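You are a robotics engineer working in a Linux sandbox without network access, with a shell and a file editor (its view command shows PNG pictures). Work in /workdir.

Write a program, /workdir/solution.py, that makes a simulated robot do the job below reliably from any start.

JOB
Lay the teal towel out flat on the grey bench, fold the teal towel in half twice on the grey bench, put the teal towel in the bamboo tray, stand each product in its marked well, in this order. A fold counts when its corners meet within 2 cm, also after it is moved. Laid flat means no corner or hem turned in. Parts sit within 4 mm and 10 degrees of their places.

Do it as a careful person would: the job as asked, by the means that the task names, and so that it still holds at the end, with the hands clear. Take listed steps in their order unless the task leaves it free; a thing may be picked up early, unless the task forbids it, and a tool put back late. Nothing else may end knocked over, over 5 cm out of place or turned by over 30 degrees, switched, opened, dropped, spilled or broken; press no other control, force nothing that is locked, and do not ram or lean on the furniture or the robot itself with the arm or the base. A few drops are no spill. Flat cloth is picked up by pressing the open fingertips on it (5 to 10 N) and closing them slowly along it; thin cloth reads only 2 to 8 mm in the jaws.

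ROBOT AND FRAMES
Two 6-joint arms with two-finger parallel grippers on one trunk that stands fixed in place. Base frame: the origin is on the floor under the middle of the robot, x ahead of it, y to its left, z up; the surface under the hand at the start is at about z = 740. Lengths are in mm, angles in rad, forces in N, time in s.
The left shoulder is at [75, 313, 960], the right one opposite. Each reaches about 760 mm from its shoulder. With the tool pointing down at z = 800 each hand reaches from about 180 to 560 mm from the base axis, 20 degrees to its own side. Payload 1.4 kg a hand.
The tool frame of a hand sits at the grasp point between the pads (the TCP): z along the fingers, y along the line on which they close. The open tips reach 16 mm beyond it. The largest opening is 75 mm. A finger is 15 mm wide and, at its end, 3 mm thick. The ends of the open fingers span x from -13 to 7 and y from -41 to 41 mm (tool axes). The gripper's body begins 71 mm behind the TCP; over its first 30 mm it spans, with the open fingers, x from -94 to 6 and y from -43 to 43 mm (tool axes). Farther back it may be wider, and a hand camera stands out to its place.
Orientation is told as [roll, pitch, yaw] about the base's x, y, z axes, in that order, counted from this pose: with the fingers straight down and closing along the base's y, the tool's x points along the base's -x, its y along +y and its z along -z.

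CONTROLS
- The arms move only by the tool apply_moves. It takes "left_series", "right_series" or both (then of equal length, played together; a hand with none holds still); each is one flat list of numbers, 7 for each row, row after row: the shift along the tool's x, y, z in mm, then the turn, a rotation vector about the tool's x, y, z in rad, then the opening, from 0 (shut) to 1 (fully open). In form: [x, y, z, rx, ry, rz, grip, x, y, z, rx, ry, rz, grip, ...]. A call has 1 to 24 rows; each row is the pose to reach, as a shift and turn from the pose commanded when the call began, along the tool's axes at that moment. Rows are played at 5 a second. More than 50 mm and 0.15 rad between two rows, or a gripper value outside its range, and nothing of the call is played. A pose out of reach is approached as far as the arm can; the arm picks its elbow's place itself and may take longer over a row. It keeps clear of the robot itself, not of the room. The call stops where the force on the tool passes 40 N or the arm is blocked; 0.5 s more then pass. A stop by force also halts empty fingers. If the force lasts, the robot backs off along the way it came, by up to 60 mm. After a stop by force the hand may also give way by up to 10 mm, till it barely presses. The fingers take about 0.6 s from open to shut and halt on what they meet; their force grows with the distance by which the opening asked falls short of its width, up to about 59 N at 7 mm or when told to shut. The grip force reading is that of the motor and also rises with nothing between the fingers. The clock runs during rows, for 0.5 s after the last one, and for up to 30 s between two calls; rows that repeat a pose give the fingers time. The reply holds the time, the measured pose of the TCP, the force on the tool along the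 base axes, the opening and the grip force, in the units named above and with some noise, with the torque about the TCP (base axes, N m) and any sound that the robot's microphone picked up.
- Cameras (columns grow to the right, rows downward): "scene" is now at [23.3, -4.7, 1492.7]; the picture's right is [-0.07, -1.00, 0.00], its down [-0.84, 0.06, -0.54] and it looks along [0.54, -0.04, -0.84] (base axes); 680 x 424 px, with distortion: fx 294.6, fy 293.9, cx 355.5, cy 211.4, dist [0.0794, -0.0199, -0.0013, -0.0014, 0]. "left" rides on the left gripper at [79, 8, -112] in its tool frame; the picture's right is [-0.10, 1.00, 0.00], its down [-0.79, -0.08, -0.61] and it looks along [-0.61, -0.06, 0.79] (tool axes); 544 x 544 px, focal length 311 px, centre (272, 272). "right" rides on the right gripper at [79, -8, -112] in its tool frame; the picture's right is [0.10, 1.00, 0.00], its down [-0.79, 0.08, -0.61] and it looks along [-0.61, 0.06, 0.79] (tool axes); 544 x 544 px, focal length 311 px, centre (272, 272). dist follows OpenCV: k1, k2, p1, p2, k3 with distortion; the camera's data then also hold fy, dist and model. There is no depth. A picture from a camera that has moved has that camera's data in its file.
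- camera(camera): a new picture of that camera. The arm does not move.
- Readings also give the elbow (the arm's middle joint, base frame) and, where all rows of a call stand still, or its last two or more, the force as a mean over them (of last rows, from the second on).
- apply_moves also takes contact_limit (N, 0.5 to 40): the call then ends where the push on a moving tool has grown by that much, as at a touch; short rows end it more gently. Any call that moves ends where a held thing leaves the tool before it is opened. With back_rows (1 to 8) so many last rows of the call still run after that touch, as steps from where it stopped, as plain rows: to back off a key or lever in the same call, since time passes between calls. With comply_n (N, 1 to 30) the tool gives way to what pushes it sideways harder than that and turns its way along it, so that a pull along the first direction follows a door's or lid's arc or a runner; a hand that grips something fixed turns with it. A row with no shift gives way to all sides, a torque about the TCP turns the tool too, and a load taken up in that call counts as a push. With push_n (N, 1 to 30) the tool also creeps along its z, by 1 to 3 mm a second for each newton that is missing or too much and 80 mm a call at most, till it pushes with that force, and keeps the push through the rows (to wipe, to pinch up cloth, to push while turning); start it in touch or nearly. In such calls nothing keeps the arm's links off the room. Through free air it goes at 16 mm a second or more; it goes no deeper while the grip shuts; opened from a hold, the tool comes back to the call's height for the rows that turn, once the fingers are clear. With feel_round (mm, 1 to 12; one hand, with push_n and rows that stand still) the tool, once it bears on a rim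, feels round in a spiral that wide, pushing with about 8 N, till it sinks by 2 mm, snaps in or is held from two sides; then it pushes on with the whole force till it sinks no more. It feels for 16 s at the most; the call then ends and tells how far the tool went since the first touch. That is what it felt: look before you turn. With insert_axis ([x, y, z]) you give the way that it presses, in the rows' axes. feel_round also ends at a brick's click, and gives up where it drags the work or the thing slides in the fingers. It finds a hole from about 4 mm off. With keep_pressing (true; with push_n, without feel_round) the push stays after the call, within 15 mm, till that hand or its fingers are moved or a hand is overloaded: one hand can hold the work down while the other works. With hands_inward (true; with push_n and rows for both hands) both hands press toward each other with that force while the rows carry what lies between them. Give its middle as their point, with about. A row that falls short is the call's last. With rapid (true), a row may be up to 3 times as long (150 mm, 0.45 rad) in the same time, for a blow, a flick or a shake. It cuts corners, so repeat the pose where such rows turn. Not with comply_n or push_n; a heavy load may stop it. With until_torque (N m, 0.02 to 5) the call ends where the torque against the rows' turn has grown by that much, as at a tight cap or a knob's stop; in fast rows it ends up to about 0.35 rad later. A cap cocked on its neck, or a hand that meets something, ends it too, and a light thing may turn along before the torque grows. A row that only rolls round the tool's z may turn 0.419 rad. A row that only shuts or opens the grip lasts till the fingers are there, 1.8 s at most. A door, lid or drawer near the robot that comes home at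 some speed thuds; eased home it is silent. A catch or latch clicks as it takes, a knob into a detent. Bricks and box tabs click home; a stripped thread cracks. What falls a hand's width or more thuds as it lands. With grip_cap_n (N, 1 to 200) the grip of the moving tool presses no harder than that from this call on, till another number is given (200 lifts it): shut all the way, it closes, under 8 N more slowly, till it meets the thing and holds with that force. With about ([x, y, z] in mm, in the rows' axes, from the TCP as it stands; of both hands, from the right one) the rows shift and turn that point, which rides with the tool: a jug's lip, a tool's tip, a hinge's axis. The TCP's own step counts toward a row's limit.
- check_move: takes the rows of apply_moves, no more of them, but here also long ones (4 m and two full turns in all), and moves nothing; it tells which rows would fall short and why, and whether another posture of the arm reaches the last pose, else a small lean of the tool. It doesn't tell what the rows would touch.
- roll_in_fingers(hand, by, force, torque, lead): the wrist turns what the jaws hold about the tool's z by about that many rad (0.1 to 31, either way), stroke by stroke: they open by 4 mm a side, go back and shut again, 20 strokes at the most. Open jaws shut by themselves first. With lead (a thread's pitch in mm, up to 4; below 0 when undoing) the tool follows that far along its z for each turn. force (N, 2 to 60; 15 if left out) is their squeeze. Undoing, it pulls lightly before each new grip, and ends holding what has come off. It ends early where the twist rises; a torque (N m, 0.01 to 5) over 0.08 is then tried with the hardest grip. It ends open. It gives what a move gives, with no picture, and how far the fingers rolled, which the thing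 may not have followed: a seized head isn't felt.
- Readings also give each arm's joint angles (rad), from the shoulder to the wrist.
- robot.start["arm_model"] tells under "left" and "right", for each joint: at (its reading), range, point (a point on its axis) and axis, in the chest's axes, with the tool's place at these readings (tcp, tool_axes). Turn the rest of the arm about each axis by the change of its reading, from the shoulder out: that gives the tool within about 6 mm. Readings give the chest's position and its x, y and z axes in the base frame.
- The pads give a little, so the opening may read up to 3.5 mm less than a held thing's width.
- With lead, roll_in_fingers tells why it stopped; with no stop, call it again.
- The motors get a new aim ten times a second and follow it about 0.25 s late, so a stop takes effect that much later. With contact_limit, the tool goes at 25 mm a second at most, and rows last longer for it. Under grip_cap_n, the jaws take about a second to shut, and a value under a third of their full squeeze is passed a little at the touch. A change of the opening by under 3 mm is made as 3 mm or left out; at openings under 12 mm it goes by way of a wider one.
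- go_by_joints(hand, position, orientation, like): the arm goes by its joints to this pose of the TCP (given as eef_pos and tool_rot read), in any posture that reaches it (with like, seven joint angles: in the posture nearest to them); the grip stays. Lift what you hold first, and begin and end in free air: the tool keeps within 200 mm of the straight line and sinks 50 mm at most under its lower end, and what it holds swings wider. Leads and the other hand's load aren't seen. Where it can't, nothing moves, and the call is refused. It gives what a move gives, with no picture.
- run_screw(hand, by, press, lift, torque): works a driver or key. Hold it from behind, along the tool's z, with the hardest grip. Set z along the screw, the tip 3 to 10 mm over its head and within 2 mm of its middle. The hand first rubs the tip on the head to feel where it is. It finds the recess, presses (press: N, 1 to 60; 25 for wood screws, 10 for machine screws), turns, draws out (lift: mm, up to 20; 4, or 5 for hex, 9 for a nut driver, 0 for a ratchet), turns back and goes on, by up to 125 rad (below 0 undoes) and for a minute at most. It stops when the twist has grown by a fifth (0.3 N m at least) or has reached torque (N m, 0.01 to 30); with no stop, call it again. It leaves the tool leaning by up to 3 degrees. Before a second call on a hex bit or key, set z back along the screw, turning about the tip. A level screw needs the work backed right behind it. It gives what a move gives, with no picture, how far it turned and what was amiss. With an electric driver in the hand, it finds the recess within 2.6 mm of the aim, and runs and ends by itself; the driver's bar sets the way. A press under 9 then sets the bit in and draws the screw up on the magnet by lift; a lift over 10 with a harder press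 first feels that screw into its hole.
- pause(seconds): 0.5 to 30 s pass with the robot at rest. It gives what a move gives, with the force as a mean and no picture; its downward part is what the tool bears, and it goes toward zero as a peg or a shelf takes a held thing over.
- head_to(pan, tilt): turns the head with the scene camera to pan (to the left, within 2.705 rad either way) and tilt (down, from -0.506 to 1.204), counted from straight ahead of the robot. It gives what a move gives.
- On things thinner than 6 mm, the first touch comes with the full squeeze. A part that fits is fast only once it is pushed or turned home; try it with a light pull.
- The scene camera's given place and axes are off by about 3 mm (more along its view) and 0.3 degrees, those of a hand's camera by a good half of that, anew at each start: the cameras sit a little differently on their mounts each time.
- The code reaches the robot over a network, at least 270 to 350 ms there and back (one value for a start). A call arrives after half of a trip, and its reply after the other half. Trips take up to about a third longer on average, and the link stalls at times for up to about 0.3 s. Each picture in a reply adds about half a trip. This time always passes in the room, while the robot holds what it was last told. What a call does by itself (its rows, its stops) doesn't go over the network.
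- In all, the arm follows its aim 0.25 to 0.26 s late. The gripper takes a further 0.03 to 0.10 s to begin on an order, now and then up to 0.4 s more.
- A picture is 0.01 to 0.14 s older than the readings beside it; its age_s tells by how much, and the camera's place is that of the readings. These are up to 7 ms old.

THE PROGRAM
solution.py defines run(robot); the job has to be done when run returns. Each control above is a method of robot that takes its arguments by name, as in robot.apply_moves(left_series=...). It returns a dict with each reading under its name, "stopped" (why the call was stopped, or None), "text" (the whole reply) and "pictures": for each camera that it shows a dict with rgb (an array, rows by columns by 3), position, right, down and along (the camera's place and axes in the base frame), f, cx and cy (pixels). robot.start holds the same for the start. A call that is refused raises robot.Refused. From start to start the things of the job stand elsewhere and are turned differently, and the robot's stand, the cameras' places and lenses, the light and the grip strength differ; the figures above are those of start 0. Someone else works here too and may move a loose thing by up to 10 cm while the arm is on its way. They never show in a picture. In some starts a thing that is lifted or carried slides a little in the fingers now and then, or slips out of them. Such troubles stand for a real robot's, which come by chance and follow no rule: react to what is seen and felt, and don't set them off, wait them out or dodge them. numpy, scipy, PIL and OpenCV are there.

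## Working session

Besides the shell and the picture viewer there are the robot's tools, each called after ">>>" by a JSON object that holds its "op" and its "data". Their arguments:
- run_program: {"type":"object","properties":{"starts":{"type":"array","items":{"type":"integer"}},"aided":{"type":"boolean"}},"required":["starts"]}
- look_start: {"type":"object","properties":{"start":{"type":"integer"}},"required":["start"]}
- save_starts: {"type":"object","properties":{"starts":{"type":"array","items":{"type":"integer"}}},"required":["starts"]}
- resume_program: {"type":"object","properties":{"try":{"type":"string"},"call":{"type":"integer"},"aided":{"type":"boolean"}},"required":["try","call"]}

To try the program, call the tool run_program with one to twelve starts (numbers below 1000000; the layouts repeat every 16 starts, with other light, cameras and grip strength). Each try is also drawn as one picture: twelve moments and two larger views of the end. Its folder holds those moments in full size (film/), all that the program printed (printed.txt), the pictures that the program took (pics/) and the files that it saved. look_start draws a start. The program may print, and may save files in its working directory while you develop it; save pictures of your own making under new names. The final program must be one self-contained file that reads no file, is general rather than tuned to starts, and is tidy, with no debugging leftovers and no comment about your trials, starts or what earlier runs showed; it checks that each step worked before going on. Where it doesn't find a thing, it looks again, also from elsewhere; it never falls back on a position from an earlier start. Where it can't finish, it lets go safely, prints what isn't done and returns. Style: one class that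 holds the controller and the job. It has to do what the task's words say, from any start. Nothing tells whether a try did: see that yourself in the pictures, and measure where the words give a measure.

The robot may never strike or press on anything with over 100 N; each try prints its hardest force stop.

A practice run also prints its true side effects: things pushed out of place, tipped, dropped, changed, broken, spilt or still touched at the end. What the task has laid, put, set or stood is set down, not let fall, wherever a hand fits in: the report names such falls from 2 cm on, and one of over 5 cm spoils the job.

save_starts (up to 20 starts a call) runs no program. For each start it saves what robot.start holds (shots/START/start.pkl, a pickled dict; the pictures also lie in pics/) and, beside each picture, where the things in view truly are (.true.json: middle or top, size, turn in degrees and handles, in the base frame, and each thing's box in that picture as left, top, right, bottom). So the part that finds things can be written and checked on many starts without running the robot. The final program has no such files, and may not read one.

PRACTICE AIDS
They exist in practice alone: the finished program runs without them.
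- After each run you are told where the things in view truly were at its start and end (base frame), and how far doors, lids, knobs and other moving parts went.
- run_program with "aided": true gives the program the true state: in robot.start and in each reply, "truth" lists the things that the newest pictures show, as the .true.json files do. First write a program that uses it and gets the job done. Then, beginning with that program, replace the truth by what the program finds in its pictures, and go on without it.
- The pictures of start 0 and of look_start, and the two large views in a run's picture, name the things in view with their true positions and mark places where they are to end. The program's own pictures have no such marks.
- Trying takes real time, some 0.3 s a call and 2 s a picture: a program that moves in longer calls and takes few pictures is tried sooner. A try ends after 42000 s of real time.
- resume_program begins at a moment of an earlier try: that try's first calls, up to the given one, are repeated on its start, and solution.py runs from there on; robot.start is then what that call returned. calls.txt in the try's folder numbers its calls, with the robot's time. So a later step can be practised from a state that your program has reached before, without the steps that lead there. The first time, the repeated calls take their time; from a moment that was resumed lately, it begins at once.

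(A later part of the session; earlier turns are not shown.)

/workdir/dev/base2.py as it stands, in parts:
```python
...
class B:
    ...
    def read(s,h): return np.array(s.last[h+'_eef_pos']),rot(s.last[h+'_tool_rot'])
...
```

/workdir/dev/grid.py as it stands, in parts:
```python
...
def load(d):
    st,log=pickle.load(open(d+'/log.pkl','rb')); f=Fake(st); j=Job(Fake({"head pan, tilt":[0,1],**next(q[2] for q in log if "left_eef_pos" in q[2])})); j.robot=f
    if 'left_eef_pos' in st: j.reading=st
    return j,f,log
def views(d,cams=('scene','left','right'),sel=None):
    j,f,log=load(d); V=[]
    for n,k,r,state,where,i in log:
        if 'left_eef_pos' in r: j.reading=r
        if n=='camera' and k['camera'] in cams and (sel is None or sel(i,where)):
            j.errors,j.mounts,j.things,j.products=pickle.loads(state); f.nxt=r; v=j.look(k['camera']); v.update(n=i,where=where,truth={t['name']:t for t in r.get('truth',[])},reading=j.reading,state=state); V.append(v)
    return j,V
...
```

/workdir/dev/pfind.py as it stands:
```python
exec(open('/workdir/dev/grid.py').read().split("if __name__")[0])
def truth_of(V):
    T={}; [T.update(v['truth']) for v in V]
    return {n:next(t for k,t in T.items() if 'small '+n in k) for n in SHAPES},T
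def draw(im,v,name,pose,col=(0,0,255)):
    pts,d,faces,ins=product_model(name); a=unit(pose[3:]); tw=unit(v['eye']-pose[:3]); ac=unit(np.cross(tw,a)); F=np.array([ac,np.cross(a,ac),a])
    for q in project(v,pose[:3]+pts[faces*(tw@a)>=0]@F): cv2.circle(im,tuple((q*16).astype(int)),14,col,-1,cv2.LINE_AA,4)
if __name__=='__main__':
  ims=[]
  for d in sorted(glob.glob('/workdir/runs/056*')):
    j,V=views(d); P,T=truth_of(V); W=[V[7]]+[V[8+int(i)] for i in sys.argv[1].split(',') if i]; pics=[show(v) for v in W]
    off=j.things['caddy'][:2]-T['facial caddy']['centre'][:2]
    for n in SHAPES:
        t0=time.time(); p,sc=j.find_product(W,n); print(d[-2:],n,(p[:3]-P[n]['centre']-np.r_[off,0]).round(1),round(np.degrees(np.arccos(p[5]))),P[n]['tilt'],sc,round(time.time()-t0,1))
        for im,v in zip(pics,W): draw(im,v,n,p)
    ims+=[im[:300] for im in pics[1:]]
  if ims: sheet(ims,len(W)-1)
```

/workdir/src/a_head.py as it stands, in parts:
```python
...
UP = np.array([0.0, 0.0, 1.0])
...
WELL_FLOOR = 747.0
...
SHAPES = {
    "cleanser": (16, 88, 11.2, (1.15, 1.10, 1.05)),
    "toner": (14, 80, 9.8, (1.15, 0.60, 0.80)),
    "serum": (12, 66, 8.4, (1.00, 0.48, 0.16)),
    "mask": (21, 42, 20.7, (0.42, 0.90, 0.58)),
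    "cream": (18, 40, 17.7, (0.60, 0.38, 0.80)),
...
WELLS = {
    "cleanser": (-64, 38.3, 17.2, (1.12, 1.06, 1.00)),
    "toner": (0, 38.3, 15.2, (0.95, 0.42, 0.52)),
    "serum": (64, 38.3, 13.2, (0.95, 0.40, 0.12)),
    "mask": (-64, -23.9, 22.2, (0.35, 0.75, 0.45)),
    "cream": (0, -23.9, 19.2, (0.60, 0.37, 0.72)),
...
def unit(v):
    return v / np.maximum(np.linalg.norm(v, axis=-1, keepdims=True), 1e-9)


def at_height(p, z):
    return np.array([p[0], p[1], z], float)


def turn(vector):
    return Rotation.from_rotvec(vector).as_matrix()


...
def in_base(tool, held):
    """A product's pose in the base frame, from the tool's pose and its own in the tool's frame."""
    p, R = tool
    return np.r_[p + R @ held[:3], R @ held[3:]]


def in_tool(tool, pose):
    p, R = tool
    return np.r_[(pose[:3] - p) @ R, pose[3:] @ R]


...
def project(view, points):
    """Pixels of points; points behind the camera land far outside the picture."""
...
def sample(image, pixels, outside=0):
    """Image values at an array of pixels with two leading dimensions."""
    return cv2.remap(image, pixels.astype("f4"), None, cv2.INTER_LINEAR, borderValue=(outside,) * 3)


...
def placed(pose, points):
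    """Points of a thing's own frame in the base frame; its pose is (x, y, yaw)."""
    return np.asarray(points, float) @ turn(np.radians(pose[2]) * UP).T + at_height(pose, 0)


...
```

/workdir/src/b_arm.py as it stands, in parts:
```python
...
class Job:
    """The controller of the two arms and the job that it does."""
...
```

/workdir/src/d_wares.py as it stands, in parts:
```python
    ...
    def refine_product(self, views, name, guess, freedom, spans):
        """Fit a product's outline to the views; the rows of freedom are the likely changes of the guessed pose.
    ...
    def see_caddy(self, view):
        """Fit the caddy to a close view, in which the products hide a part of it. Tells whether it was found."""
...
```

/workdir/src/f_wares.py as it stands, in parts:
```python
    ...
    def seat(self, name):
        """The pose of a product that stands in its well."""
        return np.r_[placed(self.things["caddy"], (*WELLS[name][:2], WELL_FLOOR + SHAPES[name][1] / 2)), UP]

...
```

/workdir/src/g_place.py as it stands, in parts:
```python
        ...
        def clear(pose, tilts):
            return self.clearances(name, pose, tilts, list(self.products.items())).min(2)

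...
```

View /workdir/tmp/a.png

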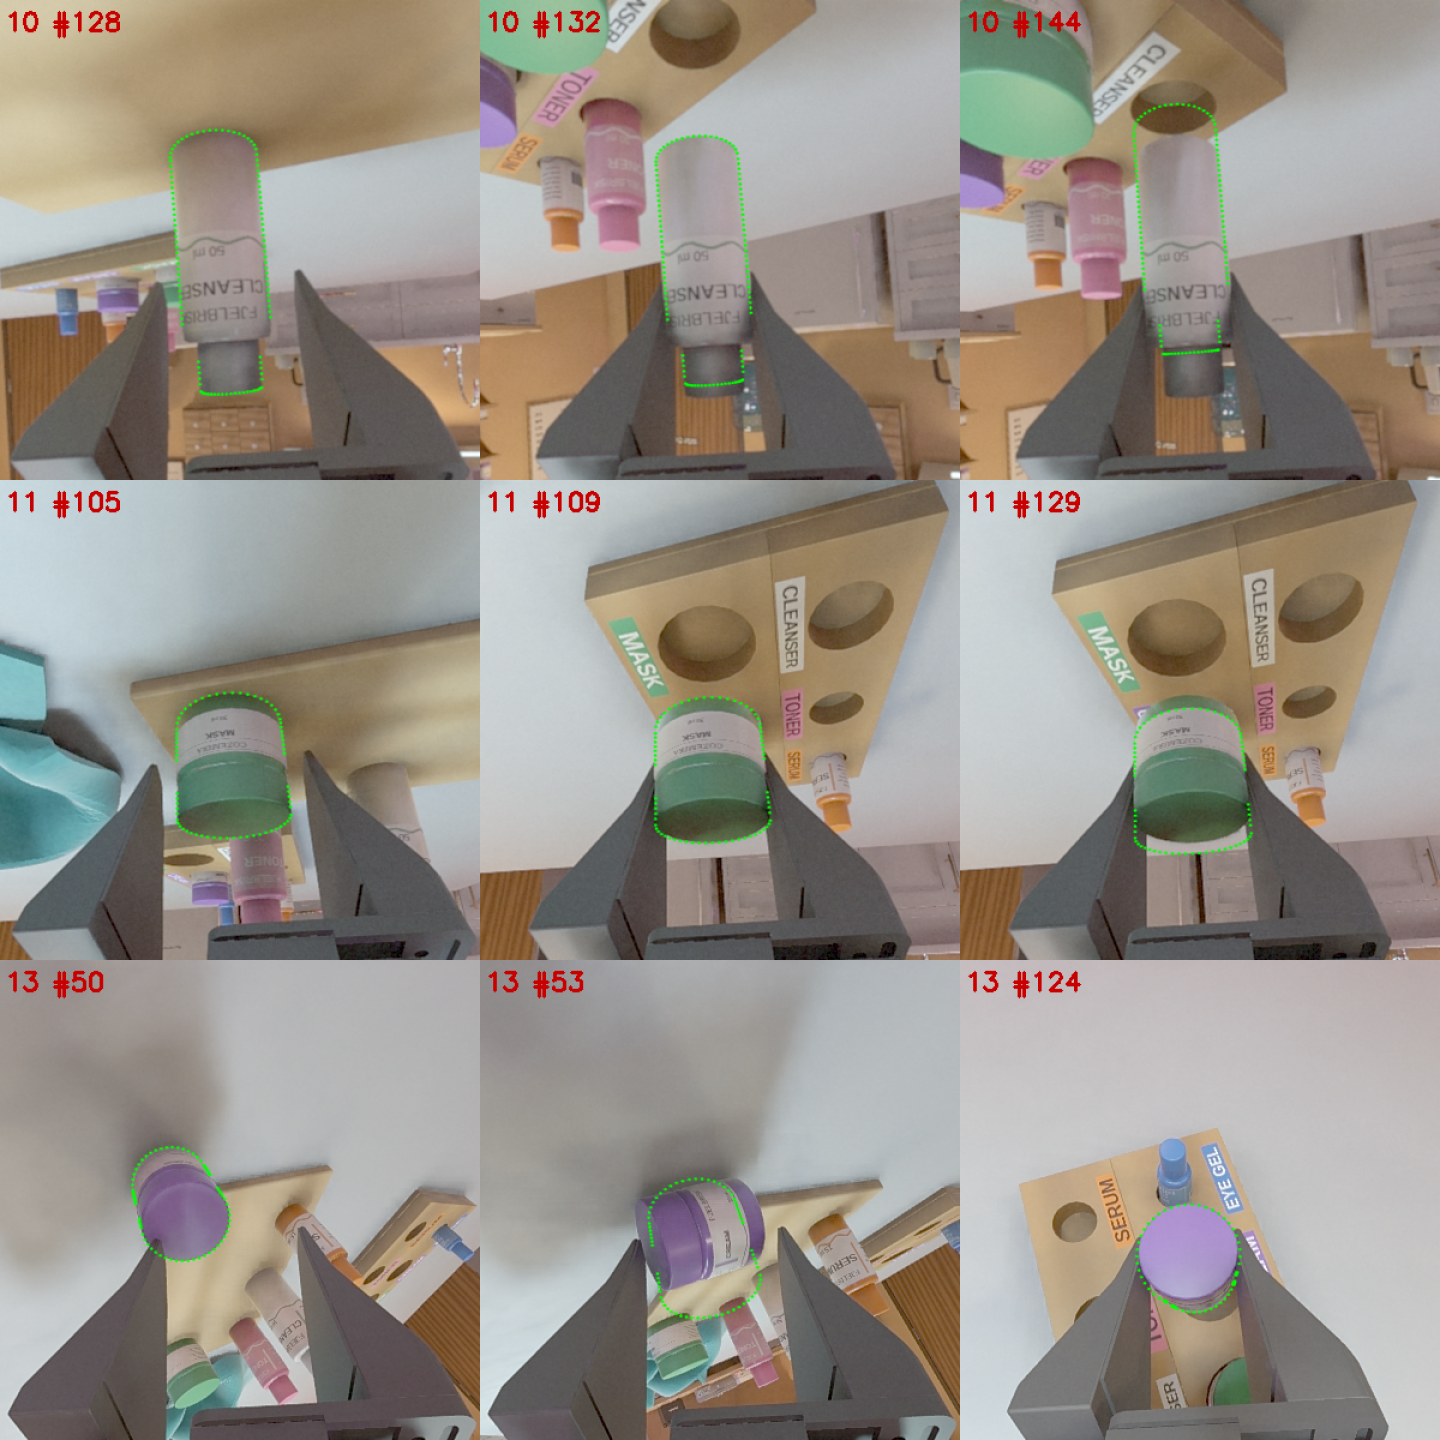

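```bash
cd /workdir && f(){ sed 's/shift\/lower\///; s/\/stand_products//; s/\/_run_code//; s/ tips//' | grep -v "cam left" | cut -c1-230; }; grep "FOUND cream" runs/059_start13/out.txt | head -2; sed -n '/^65 /,/^114 /p' runs/059_start13/out.txt | f | grep -E "^[0-9]+ [0-9]|>>|PLAN" | awk '{print}' | sed 's/ F \[.*//' | head -50
```

```text
FOUND cream [-0.8 17.8 -0.3] 31 18 [0.45, 0.01, 0.22, 0.0, 0.0, 0.0, 0.0, 0.27]
FOUND cream [-4.3  2.1  3.1] 89 90 [0.25, 0.34, -0.0, 0.0, 0.0, 0.0, 0.0, 0.1, 0.16]
65 148.2 carry/travel/view_from l [549.4 262.4 929.5] err [ 0.7 -2.   0.3] [-0.1 -0.8 -0.6]
67 151.8 carry/travel/view_from l [593.1 276.5 895.2] err [ 0.5 -3.4  7.4] [-0.1 -1.1 -0.9]
69 164.1 carry/travel/view_from l [402.7 255.9 890.4] err [-0.5 -0.6  2.3] [-0.5 -0.8 -0.7]
71 172.8 carry/travel/view_from l [389.  435.  890.4] err [ 1.5 -0.4  2.5] [-0.1 -0.9 -0.8]
PLAN serum 12.8266128189937 -100 35
73 182.9 carry/travel/pick l [417.7 424.8 897.1] err [-44.1   7.7   2.5] [   1.5  -13.5 -124.8]
     >> ['left hand out of reach, approached as far as the arm can: row 7 (row 7: joint 6 at its end (1 is at the shoulder); short by 4.0 mm and 0.087 rad)']
74 184.6 shift/travel/pick l [390.9 437.1 918.5] err [ 3.3 -2.6 -3.6] [-0.4 -0.1  0.1]
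75 185.9 carry/travel/pick l [392.6 438.3 917. ] err [-86.1  28.8  58.4] [  -0.6  -17.8 -143. ]
     >> ['left hand out of reach, approached as far as the arm can: row 2 (row 2: joint 6 at its end (1 is at the shoulder); short by 5.0 mm and 0.035 rad)']
76 187.6 shift/travel/pick l [365.7 452.5 938. ] err [ 3.2 -0.7 -3.9] [-0.5  0.   0.6]
77 189.2 carry/travel/pick l [380.  451.6 928.2] err [-98.5  42.1  69.6] [  -0.2  -16.9 -140.8]
     >> ['left hand out of reach, approached as far as the arm can: row 3 (row 3: joint 4, 6 at its end (1 is at the shoulder); short by 13.0 mm and 0.105 rad)']
78 190.4 shift/travel/pick l [368.1 458.6 937.3] err [ 18.   -8.  -15.9] [-0.1 -0.3  0.3]
     >> ['left hand out of reach, approached as far as the arm can: row 2 (row 2: joint 4, 6 at its end (1 is at the shoulder); short by 8.0 mm and 0.0 rad)']
79 191.4 shift l [367.4 457.9 937.3] err [ -0.7  -0.7 -70. ] [-0.   0.  -0.1]
     >> ['left hand out of reach, approached as far as the arm can: row 1 (row 1: joint 4, 6 at its end (1 is at the shoulder); short by 11.0 mm and 0.0 rad)']
80 196.7 carry/travel/park l [253.  469.7 951.4] err [-6.7 -0.3  7.4] [0.  1.2 0.1]
82 201.2 carry/travel/view_from l [454.1 311.7 909.6] err [-8.8 -3.3  4.9] [-0.7  0.8 -0.5]
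84 205.5 carry/travel/view_from l [428.4 326.1 908.2] err [-10.5  -2.7   3.6] [-0.   1.7 -0. ]
86 209.8 carry/travel/view_from l [433.7 352.9 910.2] err [-10.   -2.8   5.5] [ 0.   1.1 -0.1]
88 213.3 carry/travel/view_from l [571.4 245.  887.9] err [-10.2  -3.7   7.8] [-0.7  0.9 -0.6]
90 216.8 carry/travel/view_from l [539.  260.7 927.6] err [-9.3 -3.7 -1.2] [ 0.1  1.7 -0.4]
92 220.3 carry/travel/view_from l [582.6 276.  894.1] err [-9.8 -4.1  6.5] [-0.   0.6 -0.4]
94 236.0 carry/travel/view_from l [376.7 432.1 894.8] err [-10.1  -2.1   5.5] [-0.5  1.2 -0.5]
PLAN mask 13.237432808537907 0 40
96 248.3 carry/travel/pick l [393.  279.5 811. ] err [-11.4  -1.2   8.3] [-0.2  1.1  0. ]
98 249.9 pick l [390.1 279.2 805.2] err [-11.3  -2.1   6.5] [-0.1  1.4 -0.1]
99 251.9 lower/pick l [400.4 279.9 768.1] err [-12.3  -3.6   6.9] [-0.1  1.   0. ]
101 254.4 lower/pick l [400.7 282.8 766.8] err [-11.8  -3.5   7.4] [-0.   1.   0.2]
102 257.0 pick l [400.3 282.5 765.7] err [-12.3  -3.7   6.2] [-0.3  0.9 -0.1]
103 259.2 shift/pick l [396.1 283.2 821.4] err [-16.2  -3.1   2.1] [-0.3  1.9 -0. ]
104 263.8 carry/travel/place l [660.3 195.  824.8] err [-13.6  -1.9   1.2] [-0.3  1.5  0.1]
106 266.3 lower/approach/place l [671.6 194.4 801.7] err [-13.8  -3.3   3.5] [-0.3  1.4  0.1]
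108 268.7 lower/approach/place l [672.7 196.1 781.7] err [-13.5  -4.5   2.7] [-0.3  1.5  0. ]
109 270.6 lower/approach/place l [671.6 197.6 780.8] err [-14.2  -4.2   0.9] [-0.2  1.6  0.1]
110 272.4 lower/approach/place l [672.3 197.2 782.7] err [-14.3  -4.3   1.2] [-0.2  1.6  0.1]
111 274.8 shift/place l [672.7 197.1 765.8] err [-14.   -4.3   4.2] [-0.3  1.5  0. ]
112 276.1 set_opening/place l [674.4 195.  767. ] err [-12.3  -6.4   5.3] [-0.3  1.  -0.2]
113 278.1 shift l [673.  196.7 823. ] err [-13.5  -4.8  -8.6] [-0.2  1.8  0.1]
PLAN cream 10.764800783984459 -180 -50
114 283.7 carry/travel/pick l [362.3 455.2 799.8] err [-11.   -3.    7.7] [-0.3  1.4 -0.3]
```

```bash
cd /workdir && cat > dev/cache_held.py <<'E'
"cache: per pick, the two sight views and the approach views with the caddy fitted"
exec(open('/workdir/dev/pfind.py').read().split("if __name__=='__main__':\n  ims")[0])
import re
out=[]
for d in sorted(glob.glob(f'/workdir/runs/{sys.argv[1]}*')):
    L=open(d+'/out.txt').read().split('\n'); picks=[]
    for l in L:
        if l.startswith('PLAN'): picks.append({'name':re.match(r'PLAN ([a-z ]+) ',l).group(1),'s':[],'a':[],'d':d.split('/')[-1],'plan':l})
        elif 'cam left look/sight' in l: picks[-1]['s'].append(int(l.split()[0]))
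        elif 'cam left look/approach' in l: picks[-1]['a'].append(int(l.split()[0]))
    picks=[p for p in picks if len(p['s'])==2 and p['a']][:7]; N={n for p in picks for n in p['s']+p['a'][:8]}
    j,V=views(d,('left',),lambda i,w:i in N); V={v['n']:v for v in V}; st,log=pickle.load(open(d+'/log.pkl','rb')); after={q[5]-1:q[3] for q in log}
    for p in picks:
        p['a']=p['a'][:8]
        for n in p['s']+p['a']:
            v=V[n]; j.errors,j.mounts,j.things,j.products=pickle.loads(after[n]); v['pose']=j.products[p['name']].copy(); v['guess']=pickle.loads(v['state'])[3][p['name']]
            t=next((t for k,t in v['truth'].items() if 'small '+p['name'] in k),None); c=v['truth'].get('facial caddy')
            if n in p['a']:
                v['held']=in_tool(v['tool'],v['pose']); clear=v['clear'].copy(); j.see_caddy(v); v['clear']=clear; v['seat']=j.seat(p['name'])[:3]
                v['true']=t and c and np.array(t['centre'])-placed([*c['centre'][:2],c['yaw']],(*WELLS[p['name']][:2],WELL_FLOOR+SHAPES[p['name']][1]/2))
            v['tilt']=t and t['tilt']
            for k in list(v):
                if isinstance(k,tuple) or k in('truth','reading','state'): del v[k]
            v['rgb']=v['rgb'].astype('f2'); v['clear']=v['clear'].astype('u1')
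        p['s']=[V[n] for n in p['s']]; p['a']=[V[n] for n in p['a']]; out.append(p)
pickle.dump(out,open(f'/workdir/tmp/held{sys.argv[1]}.pkl','wb')); print(len(out))
E
(python3 dev/cache_held.py 058 &  python3 dev/cache_held.py 059; wait); ls -la tmp/held*; python3 - <<'E'
import pickle
st,log=pickle.load(open('/workdir/runs/059_start13/log.pkl','rb'))
for q in log:
    if q[5] in(79,): print(q[2]['text'][:900])
E
```

```text
69
49
-rw-r--r-- 1 agent agent 482989020 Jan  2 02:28 tmp/held058.pkl
-rw-r--r-- 1 agent agent 605288234 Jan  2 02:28 tmp/held059.pkl
clock: 191.4
left_eef_pos: [380.5, 457.4, 949.6]
left_tool_rot: [0.052, -0.347, 2.409]
left_contact_force: [-0.1, -0.8, -1.5]
left_wrist_torque: [0.07, -0.2, -0.02]
left_finger_gap: 41.9
left_finger_force: 0.1
left_joint angles: [-0.428, 0.443, 0.0, 1.389, 1.504, 1.866, 2.019]
left_elbow: [181.1, 354.9, 1198.8]
left hand out of reach, approached as far as the arm can: row 1 (row 1: joint 4, 6 at its end (1 is at the shoulder); short by 11.0 mm and 0.0 rad)
right_eef_pos: [262.4, -472.1, 959.4]
right_tool_rot: [-0.019, -0.016, 0.014]
right_contact_force: [-1.2, 0.0, 0.0]
right_wrist_torque: [-0.01, -0.08, -0.01]
right_finger_gap: 75.0
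right_finger_force: 0.0
right_joint angles: [-0.604, 0.087, 0.0, 1.813, 1.216, 1.576, -0.62]
right_elbow: [96.0, -323.9, 1223.3]
left joints allow a turn about the tool's z of: [0.175, 0.0]
chest position: [-0.1, -0.1, 959.9]
chest axes: [[1.0, 0.0, 0.0], [0
```

```bash
cd /workdir && cat > dev/track.py <<'E'
exec(open('/workdir/dev/off.py').read())
from scipy.optimize import least_squares
def skin(name, held):
    """Points on the side of a held product that faces the hand's camera, in the tool's frame."""
    radius, height, cap, _ = SHAPES[name]
    angle, z = (part.reshape(-1, 1) for part in np.meshgrid(np.linspace(-1, 1, 21), np.arange(1.5, height - 1, 0.7)))
    r = np.where(z < height - 18, radius, cap)
    axis = unit(held[..., None, 3:])
    front = unit(np.cross(axis, [0, 1, 0]))
    return held[..., None, :3] + (z - height / 2) * axis + r * (np.cos(angle) * front + np.sin(angle) * np.cross(front, axis))
def track(name, first, view, held, dbg=None):
    def pattern(view, held, blur):
        if ("pattern", blur) not in view:
            log = np.log(view["rgb"] + 0.1).astype("f4").mean(2)
            view["pattern", blur] = np.tanh((cv2.GaussianBlur(log, (0, 0), blur) - cv2.GaussianBlur(log, (0, 0), 2.5 * blur)) * 15) * view["clear"]
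        p, R = view["tool"]
        return sample(view["pattern", blur], project(view, p + skin(name, np.atleast_2d(held)) @ R.T))
    def moved(x):
        R = turn(np.outer(x[:, 3] / 60, [0, 1, 0]))
        return np.c_[R @ held[:3] + x[:, :3], R @ held[3:] + np.outer(x[:,4]/300,[0,1,0])]
    ref, ref_held = first
    chance = np.random.default_rng(0)
    x = np.array([[*(-s * held[3:] + f * np.cross(held[3:], [0, 1, 0])), a,0] for s in range(-12, 25, 3) for f in (-5, 0, 5) for a in range(-24, 25, 6)])
    for blur, spread in ((3, 2), (3,1.5),(2, 1), (1.2, 0.6), (1.2, 0.3),(1.2,.2),(1.2,.1)):
        wanted = unit(pattern(ref, ref_held, blur))
        scores = (unit(pattern(view, moved(x), blur)) * wanted).sum(1)
        order = np.argsort(-scores + np.linalg.norm(x, axis=1) / 300)
        best, score = x[order[0]], scores[order[0]]
        x = np.r_[x[order[:6]], np.tile(x[order[:6]], (15, 1)) + chance.normal(0, spread, (90, 5))]
    return moved(best[None])[0], score
if __name__=='__main__':
  j=Job.__new__(Job); P=pickle.load(open(f'/workdir/tmp/held{sys.argv[1]}.pkl','rb')); rows=[]
  for p in P:
    name=p['name']
    for v in p['s']+p['a']: v['rgb']=v['rgb'].astype('f4'); v['clear']=v['clear'].astype('f4')
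    s1,s2=p['s']; poses={'s2':s2['pose']}
    if s2['pose'][5]==1:
        poses['joint']=j.refine_product([s1,s2],name,s2['pose'],np.diag([5]*3+[0]*3)[:3],(4,3,2,2))[0]
    else: poses['joint']=s2['pose']
    for i,v in enumerate(p['a'][:4]):
        if v['true'] is None: continue
        R=v['tool'][1]; f=unit(at_height(-R[:,0],0)); F=np.array([f,np.cross(UP,f),UP])
        err=lambda h:F@(in_base(v['tool'],h)[:3]-v['seat']-v['true'])
        row={'name':name,'d':p['d'],'i':i,'n':v['n'],'old':err(v['held']),'tilt':v['tilt']}
        for k,q in poses.items():
            ref=in_tool(s2['tool'],q); h0=ref*[1,0,1,1,0,1]; row[k+'0']=err(h0); t0=time.time()
            if k=='joint':
                h,sc=track(name,(s2,ref),v,h0); row['track']=err(h); row['sc']=sc; row['dh']=h-h0; row['t']=time.time()-t0; row['h']=h
                row['esttilt']=np.degrees(np.arccos(min(1,(R@h[3:])[2])))
                fr=np.r_[np.c_[R.T*[[1.5],[1],[1.5]],np.zeros((3,3))]]
                q2,s=j.refine_product([v],name,in_base(v['tool'],h),fr,(3,2,2)); row['both']=err(in_tool(v['tool'],q2))
        rows.append(row)
    for v in p['s']+p['a']: v.clear()
  pickle.dump(rows,open(f'/workdir/tmp/rows{sys.argv[1]}.pkl','wb'))
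E
cat > dev/trackstat.py <<'E'
import pickle,numpy as np
np.set_printoptions(suppress=True,linewidth=200,precision=1)
rows=sum((pickle.load(open(f'/workdir/tmp/rows{r}.pkl','rb')) for r in('058','059')),[])
print(len(rows),'t',np.mean([r['t'] for r in rows]))
for k in [k for k in rows[0] if k in('old','s20','joint0','track','both','s2t')]:
    E=np.array([r[k] for r in rows]); h=np.hypot(E[:,0],E[:,1]); print(k,'median',np.median(E,0).round(2),'rms(clip4)',np.sqrt((E.clip(-4,4)**2).mean(0)).round(2).tolist(),'>2:',(h>2).sum(),'>3:',(h>3).sum())
for n in('cleanser','toner','serum','mask','cream','eye gel'):
    print(n,*[(k,np.median([r[k] for r in rows if r['name']==n],0),np.std([r[k].clip(-4,4) for r in rows if r['name']==n],0)) for k in('old','track','both')])
for r in rows:
    if np.hypot(*r['track'][:2])>2.4 or r['sc']<.6: print(r['d'][2:],r['name'],r['n'],'old',r['old'],'0',r['joint0'],'tr',r['track'],'both',r['both'],round(r['sc'],2),r['dh'][:3],round(r['esttilt']),r['tilt'])
E
(python3 dev/track.py 058 & python3 dev/track.py 059; wait); python3 dev/trackstat.py
```

```text
262 t 0.19559605249011788
old median [0.1 0.1 0.2] rms(clip4) [1.47, 1.03, 1.0] >2: 38 >3: 27
s20 median [-0.5  0.5 -0.6] rms(clip4) [2.09, 1.23, 1.97] >2: 91 >3: 59
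joint0 median [-0.5  0.5 -0.7] rms(clip4) [2.01, 1.23, 1.99] >2: 89 >3: 53
track median [ 0.9  0.1 -0. ] rms(clip4) [2.12, 1.07, 1.44] >2: 99 >3: 57
both median [0.4 0.1 0.1] rms(clip4) [1.99, 1.07, 1.37] >2: 76 >3: 53
cleanser ('old', array([ 0.7, -0.2,  0.1]), array([1.6, 1.2, 1.5])) ('track', array([ 1.1, -0.2,  0.1]), array([1.7, 1.2, 1.6])) ('both', array([ 1.5, -0.1,  0.1]), array([1.7, 1.2, 1.6]))
toner ('old', array([0.1, 0.2, 0.3]), array([1.2, 0.6, 1.2])) ('track', array([ 0.7,  0.2, -0.2]), array([1.7, 0.7, 1.8])) ('both', array([0.3, 0.2, 0.3]), array([1.8, 0.8, 1.7]))
serum ('old', array([-0.5, -0.1,  0.3]), array([1.6, 1.3, 0.5])) ('track', array([ 1.4, -0.2, -0.6]), array([1.7, 1.3, 1.5])) ('both', array([ 0.7, -0.1, -0. ]), array([1.7, 1.3, 1.3]))
mask ('old', array([0.5, 0.2, 0.1]), array([1.1, 0.7, 0.7])) ('track', array([ 1.1, -0. , -0.2]), array([1.5, 0.7, 1.1])) ('both', array([ 0.5, -0. ,  0.1]), array([1.4, 0.7, 1. ]))
cream ('old', array([0.2, 0.2, 0.1]), array([1.1, 0.5, 0.9])) ('track', array([0.8, 0.2, 0. ]), array([1.6, 0.6, 1. ])) ('both', array([0. , 0.2, 0. ]), array([1.3, 0.6, 0.9]))
eye gel ('old', array([-0.3,  0.2,  0.5]), array([1.4, 1.3, 0.4])) ('track', array([0.1, 0.3, 0.3]), array([2.5, 1.3, 1.4])) ('both', array([-0.3,  0.3,  0.5]), array([2.4, 1.3, 1.3]))
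8_start0 serum 74 old [ 0.   0.3 -0.5] 0 [ 1.4  0.4 -2.4] tr [ 4.2  0.3 -2.4] both [ 4.5  0.2 -2.3] 0.83 [-1.9 -0.   2. ] 4 1
8_start0 toner 93 old [-3.4  0.1 44.7] 0 [-1.1 -1.  43.3] tr [ 6.6 -0.7 51.8] both [ 5.7  0.  51.7] 0.22 [-11.3   0.4  -1.6] 24 1
8_start0 toner 96 old [ 0.5 -0.3 43.6] 0 [ 6.4 -1.6 42.6] tr [14.2 -2.8 58. ] both [14.3 -2.7 58.5] 0.17 [-15.9  -1.2  -6.8] 9 10
8_start0 toner 99 old [ 2.6  0.3 29.5] 0 [13.1  0.5 41.3] tr [12.8  1.6 56.9] both [12.8  1.8 57. ] 0.13 [ -9.8   1.2 -12.1] 6 20
8_start0 toner 104 old [ 5.9 -0.2 27. ] 0 [16.5 -1.8 39.4] tr [23.3  1.2 35.7] both [23.4  1.5 35.1] 0.14 [-2.9  3.1  7.1] 9 24
8_start0 mask 189 old [ 1.1 -0.1 -0.4] 0 [-0.  -0.5 -0.4] tr [ 2.6 -0.4 -1.4] both [ 1.6 -0.1 -0.7] 0.83 [-1.6  0.1  2.4] 0 0
8_start13 eye gel 40 old [0.4 0.4 0.4] 0 [-6.8  1.3  1.6] tr [-4.4  0.7  2.5] both [-4.6  0.7  2.8] 0.73 [-2.4 -0.6  1.1] 1 1
8_start13 eye gel 43 old [-0.3  0.1  0.4] 0 [-7.3  1.3  1.4] tr [-5.1  0.3  2.5] both [-4.7  0.3  2.3] 0.72 [-2.3 -1.   0.8] 0 1
8_start13 cream 269 old [ 0.5  0.1 -0.5] 0 [-2.6  0.9 -0.6] tr [-3.   0.2  0.2] both [-1.1  0.5 -0.4] 0.61 [-0.4 -0.6 -0.9] 1 4
8_start13 cream 277 old [ 2.4  0.4 -0.3] 0 [-1.4  1.1  2.5] tr [-2.4  0.9  0.9] both [-1.   0.9  0.4] 0.61 [ 1.9 -0.2  0.3] 1 3
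8_start13 cream 280 old [ 2.6 -1.  -0.2] 0 [-0.9 -0.2  2.6] tr [ 2.5 -0.3 -0.2] both [ 2.7 -0.7 -0.3] 0.64 [-0.1 -0.2  4.5] 1 3
8_start13 serum 311 old [-0.9  0.4  0.1] 0 [-0.6  1.4 -4. ] tr [ 3.1  0.3 -2.1] both [ 2.8  0.6 -1.8] 0.77 [-4.2 -1.   0.5] 3 1
8_start13 toner 327 old [-0.6  0.3  0.5] 0 [-0.3  1.1 -2.3] tr [ 1.6  0.2 -1.3] both [ 3.1  0.3 -1.3] 0.54 [-2.2 -0.9  0.3] 5 1
8_start13 toner 329 old [-0.6 -0.6  0.3] 0 [-0.1  0.4 -2.5] tr [ 2.6 -0.8 -2.4] both [ 2.8 -0.5 -2.5] 0.52 [-2.3 -1.2  1.4] 7 1
8_start13 cleanser 347 old [ 1.  -0.6 -2.6] 0 [-0.8  0.6  3.2] tr [ 0.5 -0.6 -0.4] both [ 1.6 -0.5 -0.6] 0.58 [ 1.3 -1.2  3.6] 3 1
8_start13 cleanser 351 old [ 0.8 -0.5 -1.6] 0 [-0.2 -0.1  2.3] tr [ 1.3 -0.6 -0.9] both [ 1.7 -0.4 -0.8] 0.57 [ 0.5 -0.5  3.5] 10 5
8_start13 cleanser 380 old [ 174.1 -155.1    1.7] 0 [ 170.  -154.4    1.1] tr [ 173.2 -155.2    3.7] both [ 173.2 -155.     3.8] 0.67 [-4.1 -0.9  0. ] 1 0
8_start13 cleanser 384 old [ 173.9 -154.6    0.1] 0 [ 170.5 -153.8   -0.4] tr [ 171.5 -154.5    2.8] both [ 171.  -154.1    3.2] 0.67 [-2.8 -0.7 -1.8] 0 0
8_start13 cleanser 388 old [ 174.6 -155.1    2.2] 0 [ 168.1 -154.5    4.7] tr [ 170.3 -155.1    4.8] both [ 170.8 -154.9    4.1] 0.64 [-1.7 -0.5  1.4] 3 3
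8_start13 cleanser 392 old [ 175.5 -155.4    2.4] 0 [ 168.9 -154.5    5. ] tr [ 171.4 -155.4    4.9] both [ 172.1 -155.3    4.2] 0.64 [-1.9 -0.9  1.6] 3 3
8_start3 mask 36 old [ 1.9 -0.2  0.1] 0 [-0.4  0.5 -1. ] tr [ 2.5 -0.2 -0.1] both [ 2.1 -0.1 -0. ] 0.81 [-2.8 -0.8  1.2] 0 1
8_start3 mask 38 old [ 0.7 -0.2 -0.4] 0 [-1.2  0.6 -1.2] tr [ 3.1 -0.2 -1.7] both [ 1.1 -0.2 -0.6] 0.66 [-3.  -0.8  3. ] 1 1
8_start3 cream 53 old [-0.2  0.7  0.5] 0 [-0.4  1.2  0. ] tr [ 3.   0.5 -1.9] both [ 3.1  0.5 -2. ] 0.75 [-1.7 -0.7  3.6] 3 1
8_start3 cleanser 71 old [-0.1  0.1  0.1] 0 [9.7 1.6 0.7] tr [3.2 0.3 0.3] both [ 2.7 -0.1  0.5] 0.71 [ 4.5 -1.3 -4.7] 3 2
8_start3 cleanser 75 old [ 1.1 -0.5 -0.4] 0 [ 9.7  0.6 -2.1] tr [ 4.6 -0.2 -0.2] both [ 4.2 -0.4  0. ] 0.74 [ 1.9 -0.8 -5.1] 2 2
8_start3 cleanser 85 old [-0.7 -0.7 -0.5] 0 [ 7.7  0.  -1.8] tr [ 3.7 -0.5 -0.4] both [ 3.1 -0.9  0. ] 0.74 [ 1.5 -0.6 -4. ] 2 1
8_start3 cleanser 89 old [-1.  -0.1  0.3] 0 [ 8.   1.1 -1.4] tr [3.  0.1 0.7] both [ 2.7 -0.2  0.8] 0.74 [ 1.7 -1.  -5.1] 2 3
8_start3 toner 128 old [ 0.1 -0.8 -0.7] 0 [-5.7 -0.2  0.9] tr [-3.  -0.5  2.7] both [-2.3 -0.7  2.3] 0.75 [-3.  -0.3  1.2] 1 1
8_start3 eye gel 315 old [ 165.2 -121.9    0.2] 0 [ 167.6 -121.     1. ] tr [ 167.7 -121.8   -0.6] both [ 166.7 -121.8    0.1] 0.48 [ 0.7 -0.8  1.4] 6 1
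8_start3 eye gel 319 old [ 164.5 -124.1    0.6] 0 [ 166.8 -123.3    1.2] tr [ 167.2 -124.2   -0.2] both [ 166.2 -124.     0.5] 0.48 [ 0.4 -0.9  1.5] 7 1
8_start3 eye gel 323 old [ 164.2 -123.4    1.1] 0 [ 166.4 -122.5    2. ] tr [ 166.4 -123.4    0.5] both [ 165.4 -123.3    1.1] 0.47 [ 0.8 -0.8  1.3] 6 1
8_start3 eye gel 327 old [ 164.6 -124.5    0.3] 0 [ 167.7 -123.3    1.4] tr [ 168.1 -124.4   -0.9] both [ 168.5 -124.4   -0.3] 0.47 [ 0.8 -1.1  2.2] 6 2
8_start4 cleanser 71 old [ 1.  -0.1  0. ] 0 [-0.9  0.5 -2.7] tr [-0.2  0.1  0.1] both [ 0.4 -0.  -0.1] 0.59 [-2.6 -0.4 -1.1] 0 2
8_start4 serum 106 old [-0.5  0.2  0.2] 0 [-1.5  0.2 -2.2] tr [ 2.9  0.2 -2.6] both [ 1.4  0.1 -0.8] 0.68 [-4.   0.   1.9] 2 1
8_start4 toner 122 old [ 0.1 -0.3  0.1] 0 [0.8 0.3 0. ] tr [ 2.4 -0.1 -2.6] both [ 2.4 -0.2 -2.3] 0.55 [ 0.1 -0.3  3.1] 5 1
8_start4 eye gel 137 old [-0.1  0.2  1. ] 0 [ 0.4  0.7 -0.8] tr [ 2.7  0.1 -1.2] both [0.8 0.3 0.4] 0.69 [-2.  -0.6  1.2] 1 0
8_start4 eye gel 140 old [-0.4  1.3  0.7] 0 [ 1.1  1.6 -1.3] tr [-0.9  1.4 -2.7] both [-0.5  1.4 -2.9] 0.44 [ 2.3 -0.2  0.7] 16 0
8_start5 cleanser 36 old [0.6 0.4 0.5] 0 [-2.3  1.7  1.2] tr [ 2.5 -0.1  0.7] both [2.4 0.2 0.9] 0.53 [-2.3 -1.8  4.2] 1 1
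8_start5 cleanser 39 old [0.5 0.8 0.4] 0 [-2.7  0.6 -1.1] tr [-2.2  0.3 -0.7] both [-3.5  0.2 -0.4] 0.53 [-0.6 -0.3  0.2] 5 1
8_start5 eye gel 91 old [-0.5  0.5  0.3] 0 [-2.8  0.6 -0.5] tr [ 2.6  0.1 -1.5] both [ 0.9  0.2 -0.3] 0.69 [-4.2 -0.5  3.6] 1 0
8_start5 cream 111 old [-1.9  0.5  0.3] 0 [-3.9  0.1 -1.6] tr [-3.5  0.9  1.3] both [-3.2  0.6  1.1] 0.55 [-2.3  0.7 -1.8] 2 0
8_start5 toner 146 old [-0.5  0.7  0.8] 0 [1.2 0.1 0.5] tr [-0.8  0.8  1. ] both [-1.2  0.8  0.4] 0.57 [ 1.2  0.7 -1.7] 5 2
8_start5 toner 148 old [0.4 0.  0.3] 0 [ 1.1 -0.3  0. ] tr [ 1.7  0.1 -0.9] both [ 0.6 -0.1  0.3] 0.56 [0.2 0.4 1.1] 1 2
8_start6 cleanser 60 old [ 1.   0.4 -0.3] 0 [-0.2  0.6 -4.6] tr [-0.6  0.1 -0.7] both [ 1.   0.4 -0.1] 0.45 [-2.9 -0.5 -2.7] 3 2
8_start6 cleanser 62 old [0.8 0.3 0.3] 0 [-0.6  1.  -4.7] tr [2.2 0.1 0.6] both [1.7 0.2 0.5] 0.5 [-5.9 -0.8 -0.9] 0 2
8_start6 eye gel 81 old [-0.2  0.2  0.6] 0 [-1.1 -0.3  0.1] tr [ 4.4  0.2 -1.9] both [ 3.5 -0.  -1.7] 0.71 [-3.8  0.5  4.6] 2 1
8_start6 serum 175 old [131.3 -25.   -1.2] 0 [131.  -24.6  -3.6] tr [134.4 -24.5  -2.8] both [133.1 -24.8  -1.8] 0.63 [-3.3  0.1  1.1] 2 0
8_start6 serum 179 old [130.3 -25.4  -0.8] 0 [131.2 -24.7  -2.8] tr [132.4 -25.   -1.8] both [131.2 -25.3  -1. ] 0.6 [-1.6 -0.4 -0.2] 2 0
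8_start6 serum 183 old [130.7 -25.   -0.6] 0 [131.  -25.   -3.3] tr [134.8 -24.8  -2.9] both [134.1 -25.   -2.2] 0.62 [-3.5  0.2  1.6] 4 0
8_start6 serum 187 old [130.3 -24.    0.3] 0 [130.4 -24.3  -2.3] tr [134.7 -23.7  -1.7] both [134.2 -23.4  -1.8] 0.61 [-4.   0.7  1.6] 1 0
8_start9 serum 53 old [-1.6  1.   0.9] 0 [-2.4  0.9  0.4] tr [2.6 1.3 4. ] both [2.3 1.6 3.9] 0.71 [-5.7  0.4  2.2] 5 7
8_start9 mask 85 old [ 0.7 -0.2  0.6] 0 [ 0.2 -0.2 -1.4] tr [ 2.5 -0.1 -0.7] both [ 1.1 -0.1  0.4] 0.78 [-2.4  0.1  0.6] 1 0
8_start9 mask 87 old [-0.2  0.6  1. ] 0 [-0.5  0.2 -0.7] tr [ 4.8  0.4 -2.6] both [ 4.5  0.4 -3. ] 0.63 [-3.6  0.2  4.3] 1 0
9_start1 cleanser 94 old [1.8 0.1 0.1] 0 [-0.8  0.8 -4.4] tr [ 2.6 -0.2 -0.7] both [1.8 0.  0.1] 0.71 [-4.9 -1.1 -1.5] 1 0
9_start1 cleanser 96 old [ 1.3 -0.1  0.5] 0 [-1.4  0.9 -3.5] tr [ 3.5 -0.5 -1.8] both [ 3.9 -0.3 -1.9] 0.67 [-5.1 -1.4  1. ] 3 1
9_start1 toner 133 old [-0.4  0.4  0.3] 0 [-0.   1.4  0.8] tr [ 0.3  0.1 -0.2] both [-0.2  0.2  0.3] 0.6 [ 0.3 -1.2  1. ] 1 1
9_start1 toner 135 old [-0.9  0.7 -0.5] 0 [-0.7  1.5 -1.4] tr [ 0.4  0.5 -0.8] both [-1.4  0.6 -0.5] 0.51 [-1.2 -1.   0.1] 1 1
9_start10 eye gel 75 old [-3.4  0.3  1.3] 0 [-11.6  -0.   -0.2] tr [-6.7  0.5  2.8] both [-5.9  0.4  2.1] 0.71 [-5.6  0.5  1.4] 3 1
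9_start10 eye gel 77 old [-1.8  0.2  0.7] 0 [-11.8   0.2  -0. ] tr [-5.5  0.5  2.4] both [-5.4  0.6  1.9] 0.67 [-6.2  0.3  2.7] 3 1
9_start10 mask 113 old [-0.5 -0.1  0.8] 0 [-0.5 -0.4 -0.1] tr [ 2.7 -0.1 -1.1] both [ 0.2 -0.1  0.6] 0.76 [-2.1  0.4  2.6] 1 1
9_start10 mask 115 old [-0.2 -0.3  0.1] 0 [-1.2 -0.7 -0.3] tr [-3.2  0.1  3.6] both [-3.6 -0.2  3.2] 0.62 [-0.7  0.7 -4.4] 4 1
9_start11 serum 73 old [ 0.4 -0.3  0.6] 0 [ 3.9 -0.2  0.9] tr [ 4.5 -0.2  1.5] both [ 5.1 -0.4  1.7] 0.77 [-0.8 -0.   0.1] 1 1
9_start11 serum 75 old [ 0.4 -0.2  0. ] 0 [4.  0.2 0.7] tr [ 4.5 -0.2  0.9] both [ 4.1 -0.4  0.9] 0.76 [-0.5 -0.3  0.3] 1 1
9_start11 cream 93 old [-0.6 -0.1  0.3] 0 [0.5 0.3 4.4] tr [ 2.5  0.  -1.1] both [ 1.  -0.  -0.4] 0.75 [ 2.  -0.3  5.5] 2 1
9_start11 mask 115 old [-1.  -0.3  1.2] 0 [-1.  -0.2 -0.9] tr [ 3.6 -0.6 -3.3] both [ 3.8 -0.4 -2.9] 0.78 [-2.7 -0.4  4.3] 1 3
9_start11 mask 117 old [-1.5 -0.3  1.8] 0 [-1.5 -0.3 -0.7] tr [ 3.5 -0.6 -2.3] both [ 3.4 -0.5 -2.3] 0.62 [-3.5 -0.3  4. ] 2 4
9_start11 mask 235 old [-0.4  1.4 -0.2] 0 [-0.5 -0.3  3.2] tr [-0.3 -1.9  0.6] both [ 0.2 -1.6  0.3] 0.36 [ 1.8 -1.6  1.9] 7 6
9_start11 mask 237 old [-1.8  2.2 -1.8] 0 [-0.7  0.5  2.5] tr [-1.2 -1.  -0. ] both [-1.3 -0.7  0.1] 0.38 [ 2.3 -1.4  1.3] 7 6
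9_start11 mask 239 old [ 3.   1.6 -0.7] 0 [ 0.1 -0.4  3.2] tr [ 1.  -2.3  0.7] both [ 1.5 -2.2  0.5] 0.31 [ 1.6 -1.9  2.2] 12 11
9_start11 mask 241 old [2.9 1.8 0.4] 0 [-0.2 -0.6  2.8] tr [ 5.4 -2.3 -1.1] both [ 5.2 -1.8 -1.6] 0.39 [-0.9 -1.8  6.7] 9 7
9_start11 toner 291 old [ 0.3 -0.6  0. ] 0 [-0.3  0.   1.4] tr [-0.1 -0.  -1.1] both [ 0.  -0.4 -1.3] 0.6 [ 1.4 -0.   2.1] 3 1
9_start11 toner 293 old [ 0.1 -0.9 -0. ] 0 [-0.1 -0.1  1.3] tr [-0.4 -0.4 -1.3] both [-0.5 -0.6 -1.6] 0.56 [ 1.9 -0.3  1.8] 4 1
9_start12 cleanser 54 old [-0.2 -0.2 -0. ] 0 [-1.6  0.7 -3.5] tr [ 1.6  0.3 -1.9] both [ 2.7 -0.1 -1.6] 0.58 [-3.2 -0.4  1.7] 2 1
9_start12 cleanser 56 old [-0.3  0.3  0.7] 0 [-1.6  0.8 -3.4] tr [-0.   0.5 -1.2] both [ 0.2  0.4 -1.2] 0.59 [-2.6 -0.2  0. ] 2 1
9_start12 eye gel 86 old [-0.8  1.5  0.8] 0 [-1.4  2.3 -0.4] tr [-2.4  1.5  1.9] both [-1.6  1.5  1.1] 0.71 [-0.3 -0.8 -2.5] 1 0
9_start12 toner 119 old [-1.2  0.3  0.4] 0 [-1.3 -0.1 -0.7] tr [ 2. -0. -1.] both [-0.1  0.1  0. ] 0.6 [-2.5  0.1  2.2] 1 0
9_start12 toner 121 old [-0.8  0.6 -0.2] 0 [-0.5  1.3 -1.3] tr [0.6 0.5 0.1] both [ 0.2  0.7 -0.3] 0.47 [-1.7 -0.8 -0.5] 3 0
9_start13 eye gel 38 old [ 0.  -0.   0.2] 0 [-8.9  0.9  2. ] tr [-5.4  0.5  2.5] both [-6.7  0.5  3.3] 0.74 [-2.9 -0.4  2.2] 0 1
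9_start13 eye gel 40 old [ 0.5  0.  -0.4] 0 [-8.7  1.   1.7] tr [-5.4  0.6  2.1] both [-5.4  0.5  2.1] 0.73 [-2.7 -0.3  2. ] 2 1
9_start13 cream 124 old [ 2.3 -1.1  6.3] 0 [ 4.1 -1.2  4.1] tr [ 1.7 -1.9  8.5] both [ 2.  -1.3  8.8] 0.47 [ 5.  -0.6 -0.9] 9 7
9_start13 cream 126 old [-4.   0.6  6.9] 0 [ 3.9 -1.8  3.1] tr [-2.8  1.7  0.6] both [-2.6  2.3  0.5] 0.51 [2.5 1.4 7.5] 12 10
9_start14 eye gel 69 old [-0.8  0.3  0.5] 0 [-1.   1.6 -0.2] tr [-3.4  0.6  1.4] both [-3.9  0.6  1.5] 0.71 [ 0.5 -1.  -2.9] 4 1
9_start14 eye gel 71 old [-0.7  0.5  0.4] 0 [-1.6  1.7 -0.6] tr [-3.3  0.7  1.1] both [-3.6  0.7  1.5] 0.7 [ 0.  -0.9 -2.4] 2 1
9_start14 serum 84 old [-0.4 -0.   0.6] 0 [ 0.1  1.  -1.9] tr [ 3.5 -0.5 -2. ] both [ 3.7 -0.2 -2.2] 0.69 [-2.9 -1.5  1.7] 2 1
9_start14 serum 86 old [-0.4 -0.7  0.7] 0 [ 0.1  0.1 -1.9] tr [ 3.2 -1.2 -1.6] both [ 3.5 -1.  -2.1] 0.72 [-2.8 -1.3  1.3] 2 1
9_start14 toner 99 old [-0.7 -0.2  1. ] 0 [ 0.3  1.1 -1.4] tr [ 1.6 -0.4 -0.2] both [ 0.1 -0.2  0.8] 0.39 [-1.8 -1.5 -0.4] 0 1
9_start14 toner 103 old [-0.6 -0.1  0.1] 0 [ 0.6  1.1 -2.6] tr [ 4.5 -0.2 -3.7] both [ 4.2 -0.2 -3.7] 0.34 [-2.7 -1.3  2.9] 5 1
9_start15 serum 69 old [ 1.2 -0.   0.2] 0 [ 2.2  0.8 -0.8] tr [ 2.7  0.4 -0.1] both [1.2 0.1 0.2] 0.85 [-0.9 -0.4 -0.1] 0 1
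9_start15 serum 73 old [-3.4  0.9  0.7] 0 [ 0.7  1.1 -1.1] tr [ 3.5  0.6 -1.5] both [ 2.9  0.8 -1.4] 0.79 [-2.1 -0.4  1.9] 13 10
9_start15 serum 75 old [-2.8  1.1  0.4] 0 [ 0.5  1.3 -1.2] tr [ 2.8  0.9 -1.2] both [ 0.8  1.  -0.1] 0.82 [-1.9 -0.3  1.3] 13 10
9_start15 toner 111 old [-1.4  0.8 -0.1] 0 [-0.5  1.4  1.1] tr [-0.3  0.9  0.7] both [-1.3  0.7  0. ] 0.58 [ 0.1 -0.5  0.5] 3 0
9_start15 cleanser 124 old [-0.4  0.9  0.6] 0 [-0.1  2.1  3.2] tr [-1.4  0.4  0.1] both [-0.3  0.5  0.6] 0.59 [ 3.2 -1.8  1. ] 3 1
9_start15 cleanser 126 old [0.  1.2 0.9] 0 [-0.6  1.9  4.4] tr [0.4 0.8 1.2] both [0.7 1.2 1.2] 0.57 [ 1.8 -1.1  2.9] 2 1
9_start2 eye gel 35 old [-0.8  0.7  0.5] 0 [-0.5  1.  -1.1] tr [ 3.6  0.8 -1. ] both [ 3.8  0.8 -1. ] 0.77 [-2.9 -0.1  2.8] 5 0
9_start2 serum 90 old [-0.9 -0.4  0.2] 0 [-0.8 -0.  -2.7] tr [ 3.5 -1.  -2.7] both [ 3.9 -0.9 -3.1] 0.65 [-3.8 -0.9  2.2] 2 0
9_start2 toner 113 old [-0.8  0.3  0.4] 0 [ 2.4  0.7 -1.5] tr [ 0.2  0.4 -1.2] both [ 0.5  0.3 -1.8] 0.49 [ 1.7 -0.4 -1.4] 4 1
9_start2 cleanser 129 old [-0.4 -0.6  0.4] 0 [-1.4 -0.7  0.2] tr [-1.4 -0.7 -1.3] both [-0.4 -0.8 -1.8] 0.59 [ 1.1 -0.   1.1] 8 1
9_start3 cleanser 53 old [ 5.4 -0.5 -2.6] 0 [ 3.9  0.6 -3.7] tr [ 4.  -0.2  0.4] both [ 4.8 -0.4  0.7] 0.73 [-3.1 -0.8 -2.5] 2 2
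9_start3 cleanser 55 old [ 5.5 -0.5  0.9] 0 [ 3.2  0.6 -3.6] tr [ 5.5 -0.3  0.7] both [ 5.3 -0.4  0.9] 0.71 [-4.8 -0.8 -1.1] 1 2
9_start3 serum 116 old [-0.2  0.6  0.3] 0 [-0.5  2.1 -0.4] tr [-2.3  0.7  0.9] both [-0.7  0.7  0.4] 0.76 [ 0.2 -1.4 -2.2] 2 1
9_start3 eye gel 134 old [-0.9  0.4  1. ] 0 [-0.3  1.4 -0.6] tr [ 4.9  0.2 -2.5] both [ 5.3  0.2 -3.2] 0.72 [-3.5 -1.3  4.3] 3 1
9_start7 cleanser 53 old [-0.3  0.   1.2] 0 [-0.9  1.4  0.6] tr [ 0.9 -0.3  1.4] both [ 0.2 -0.   1.2] 0.57 [-1.6 -1.7  1.1] 0 1
9_start7 cleanser 55 old [ 0.1 -0.2 -0. ] 0 [ 0.1  0.3 -0.1] tr [ 0.9 -0.5 -0. ] both [ 0.2 -0.2  0.1] 0.56 [-0.5 -0.8  0.7] 1 1
9_start7 serum 91 old [ 0.8 -0.4  0. ] 0 [ 1.5  0.3 -1.3] tr [ 3.3 -0.4 -1.1] both [ 1.9 -0.  -0.2] 0.73 [-1.4 -0.8  1.2] 2 1
9_start7 eye gel 129 old [ 0.5 -0.4 -0. ] 0 [-0.3  0.1 -0.5] tr [ 4.1 -0.7 -2. ] both [ 4.4 -0.6 -2.1] 0.73 [-2.8 -0.7  3.8] 3 0
9_start8 cleanser 70 old [ 0.3 -0.1  0.1] 0 [-2.1  0.5  1.9] tr [ 0.8 -0.2  4.2] both [ 1.5 -0.   4.4] 0.53 [-3.6 -0.7  1. ] 1 2
9_start8 cleanser 72 old [ 0.1 -0.3  0.5] 0 [-2.7  0.6  2.2] tr [-0.9 -0.   4.2] both [ 0.1 -0.2  4.6] 0.55 [-2.7 -0.7  0.3] 1 2
9_start8 eye gel 107 old [-0.5 -0.3  0.8] 0 [-0.6  0.7 -1. ] tr [-3.  -0.2 -2.4] both [-3.  -0.3 -2.4] 0.4 [ 2.8 -0.9  0.5] 22 1
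```

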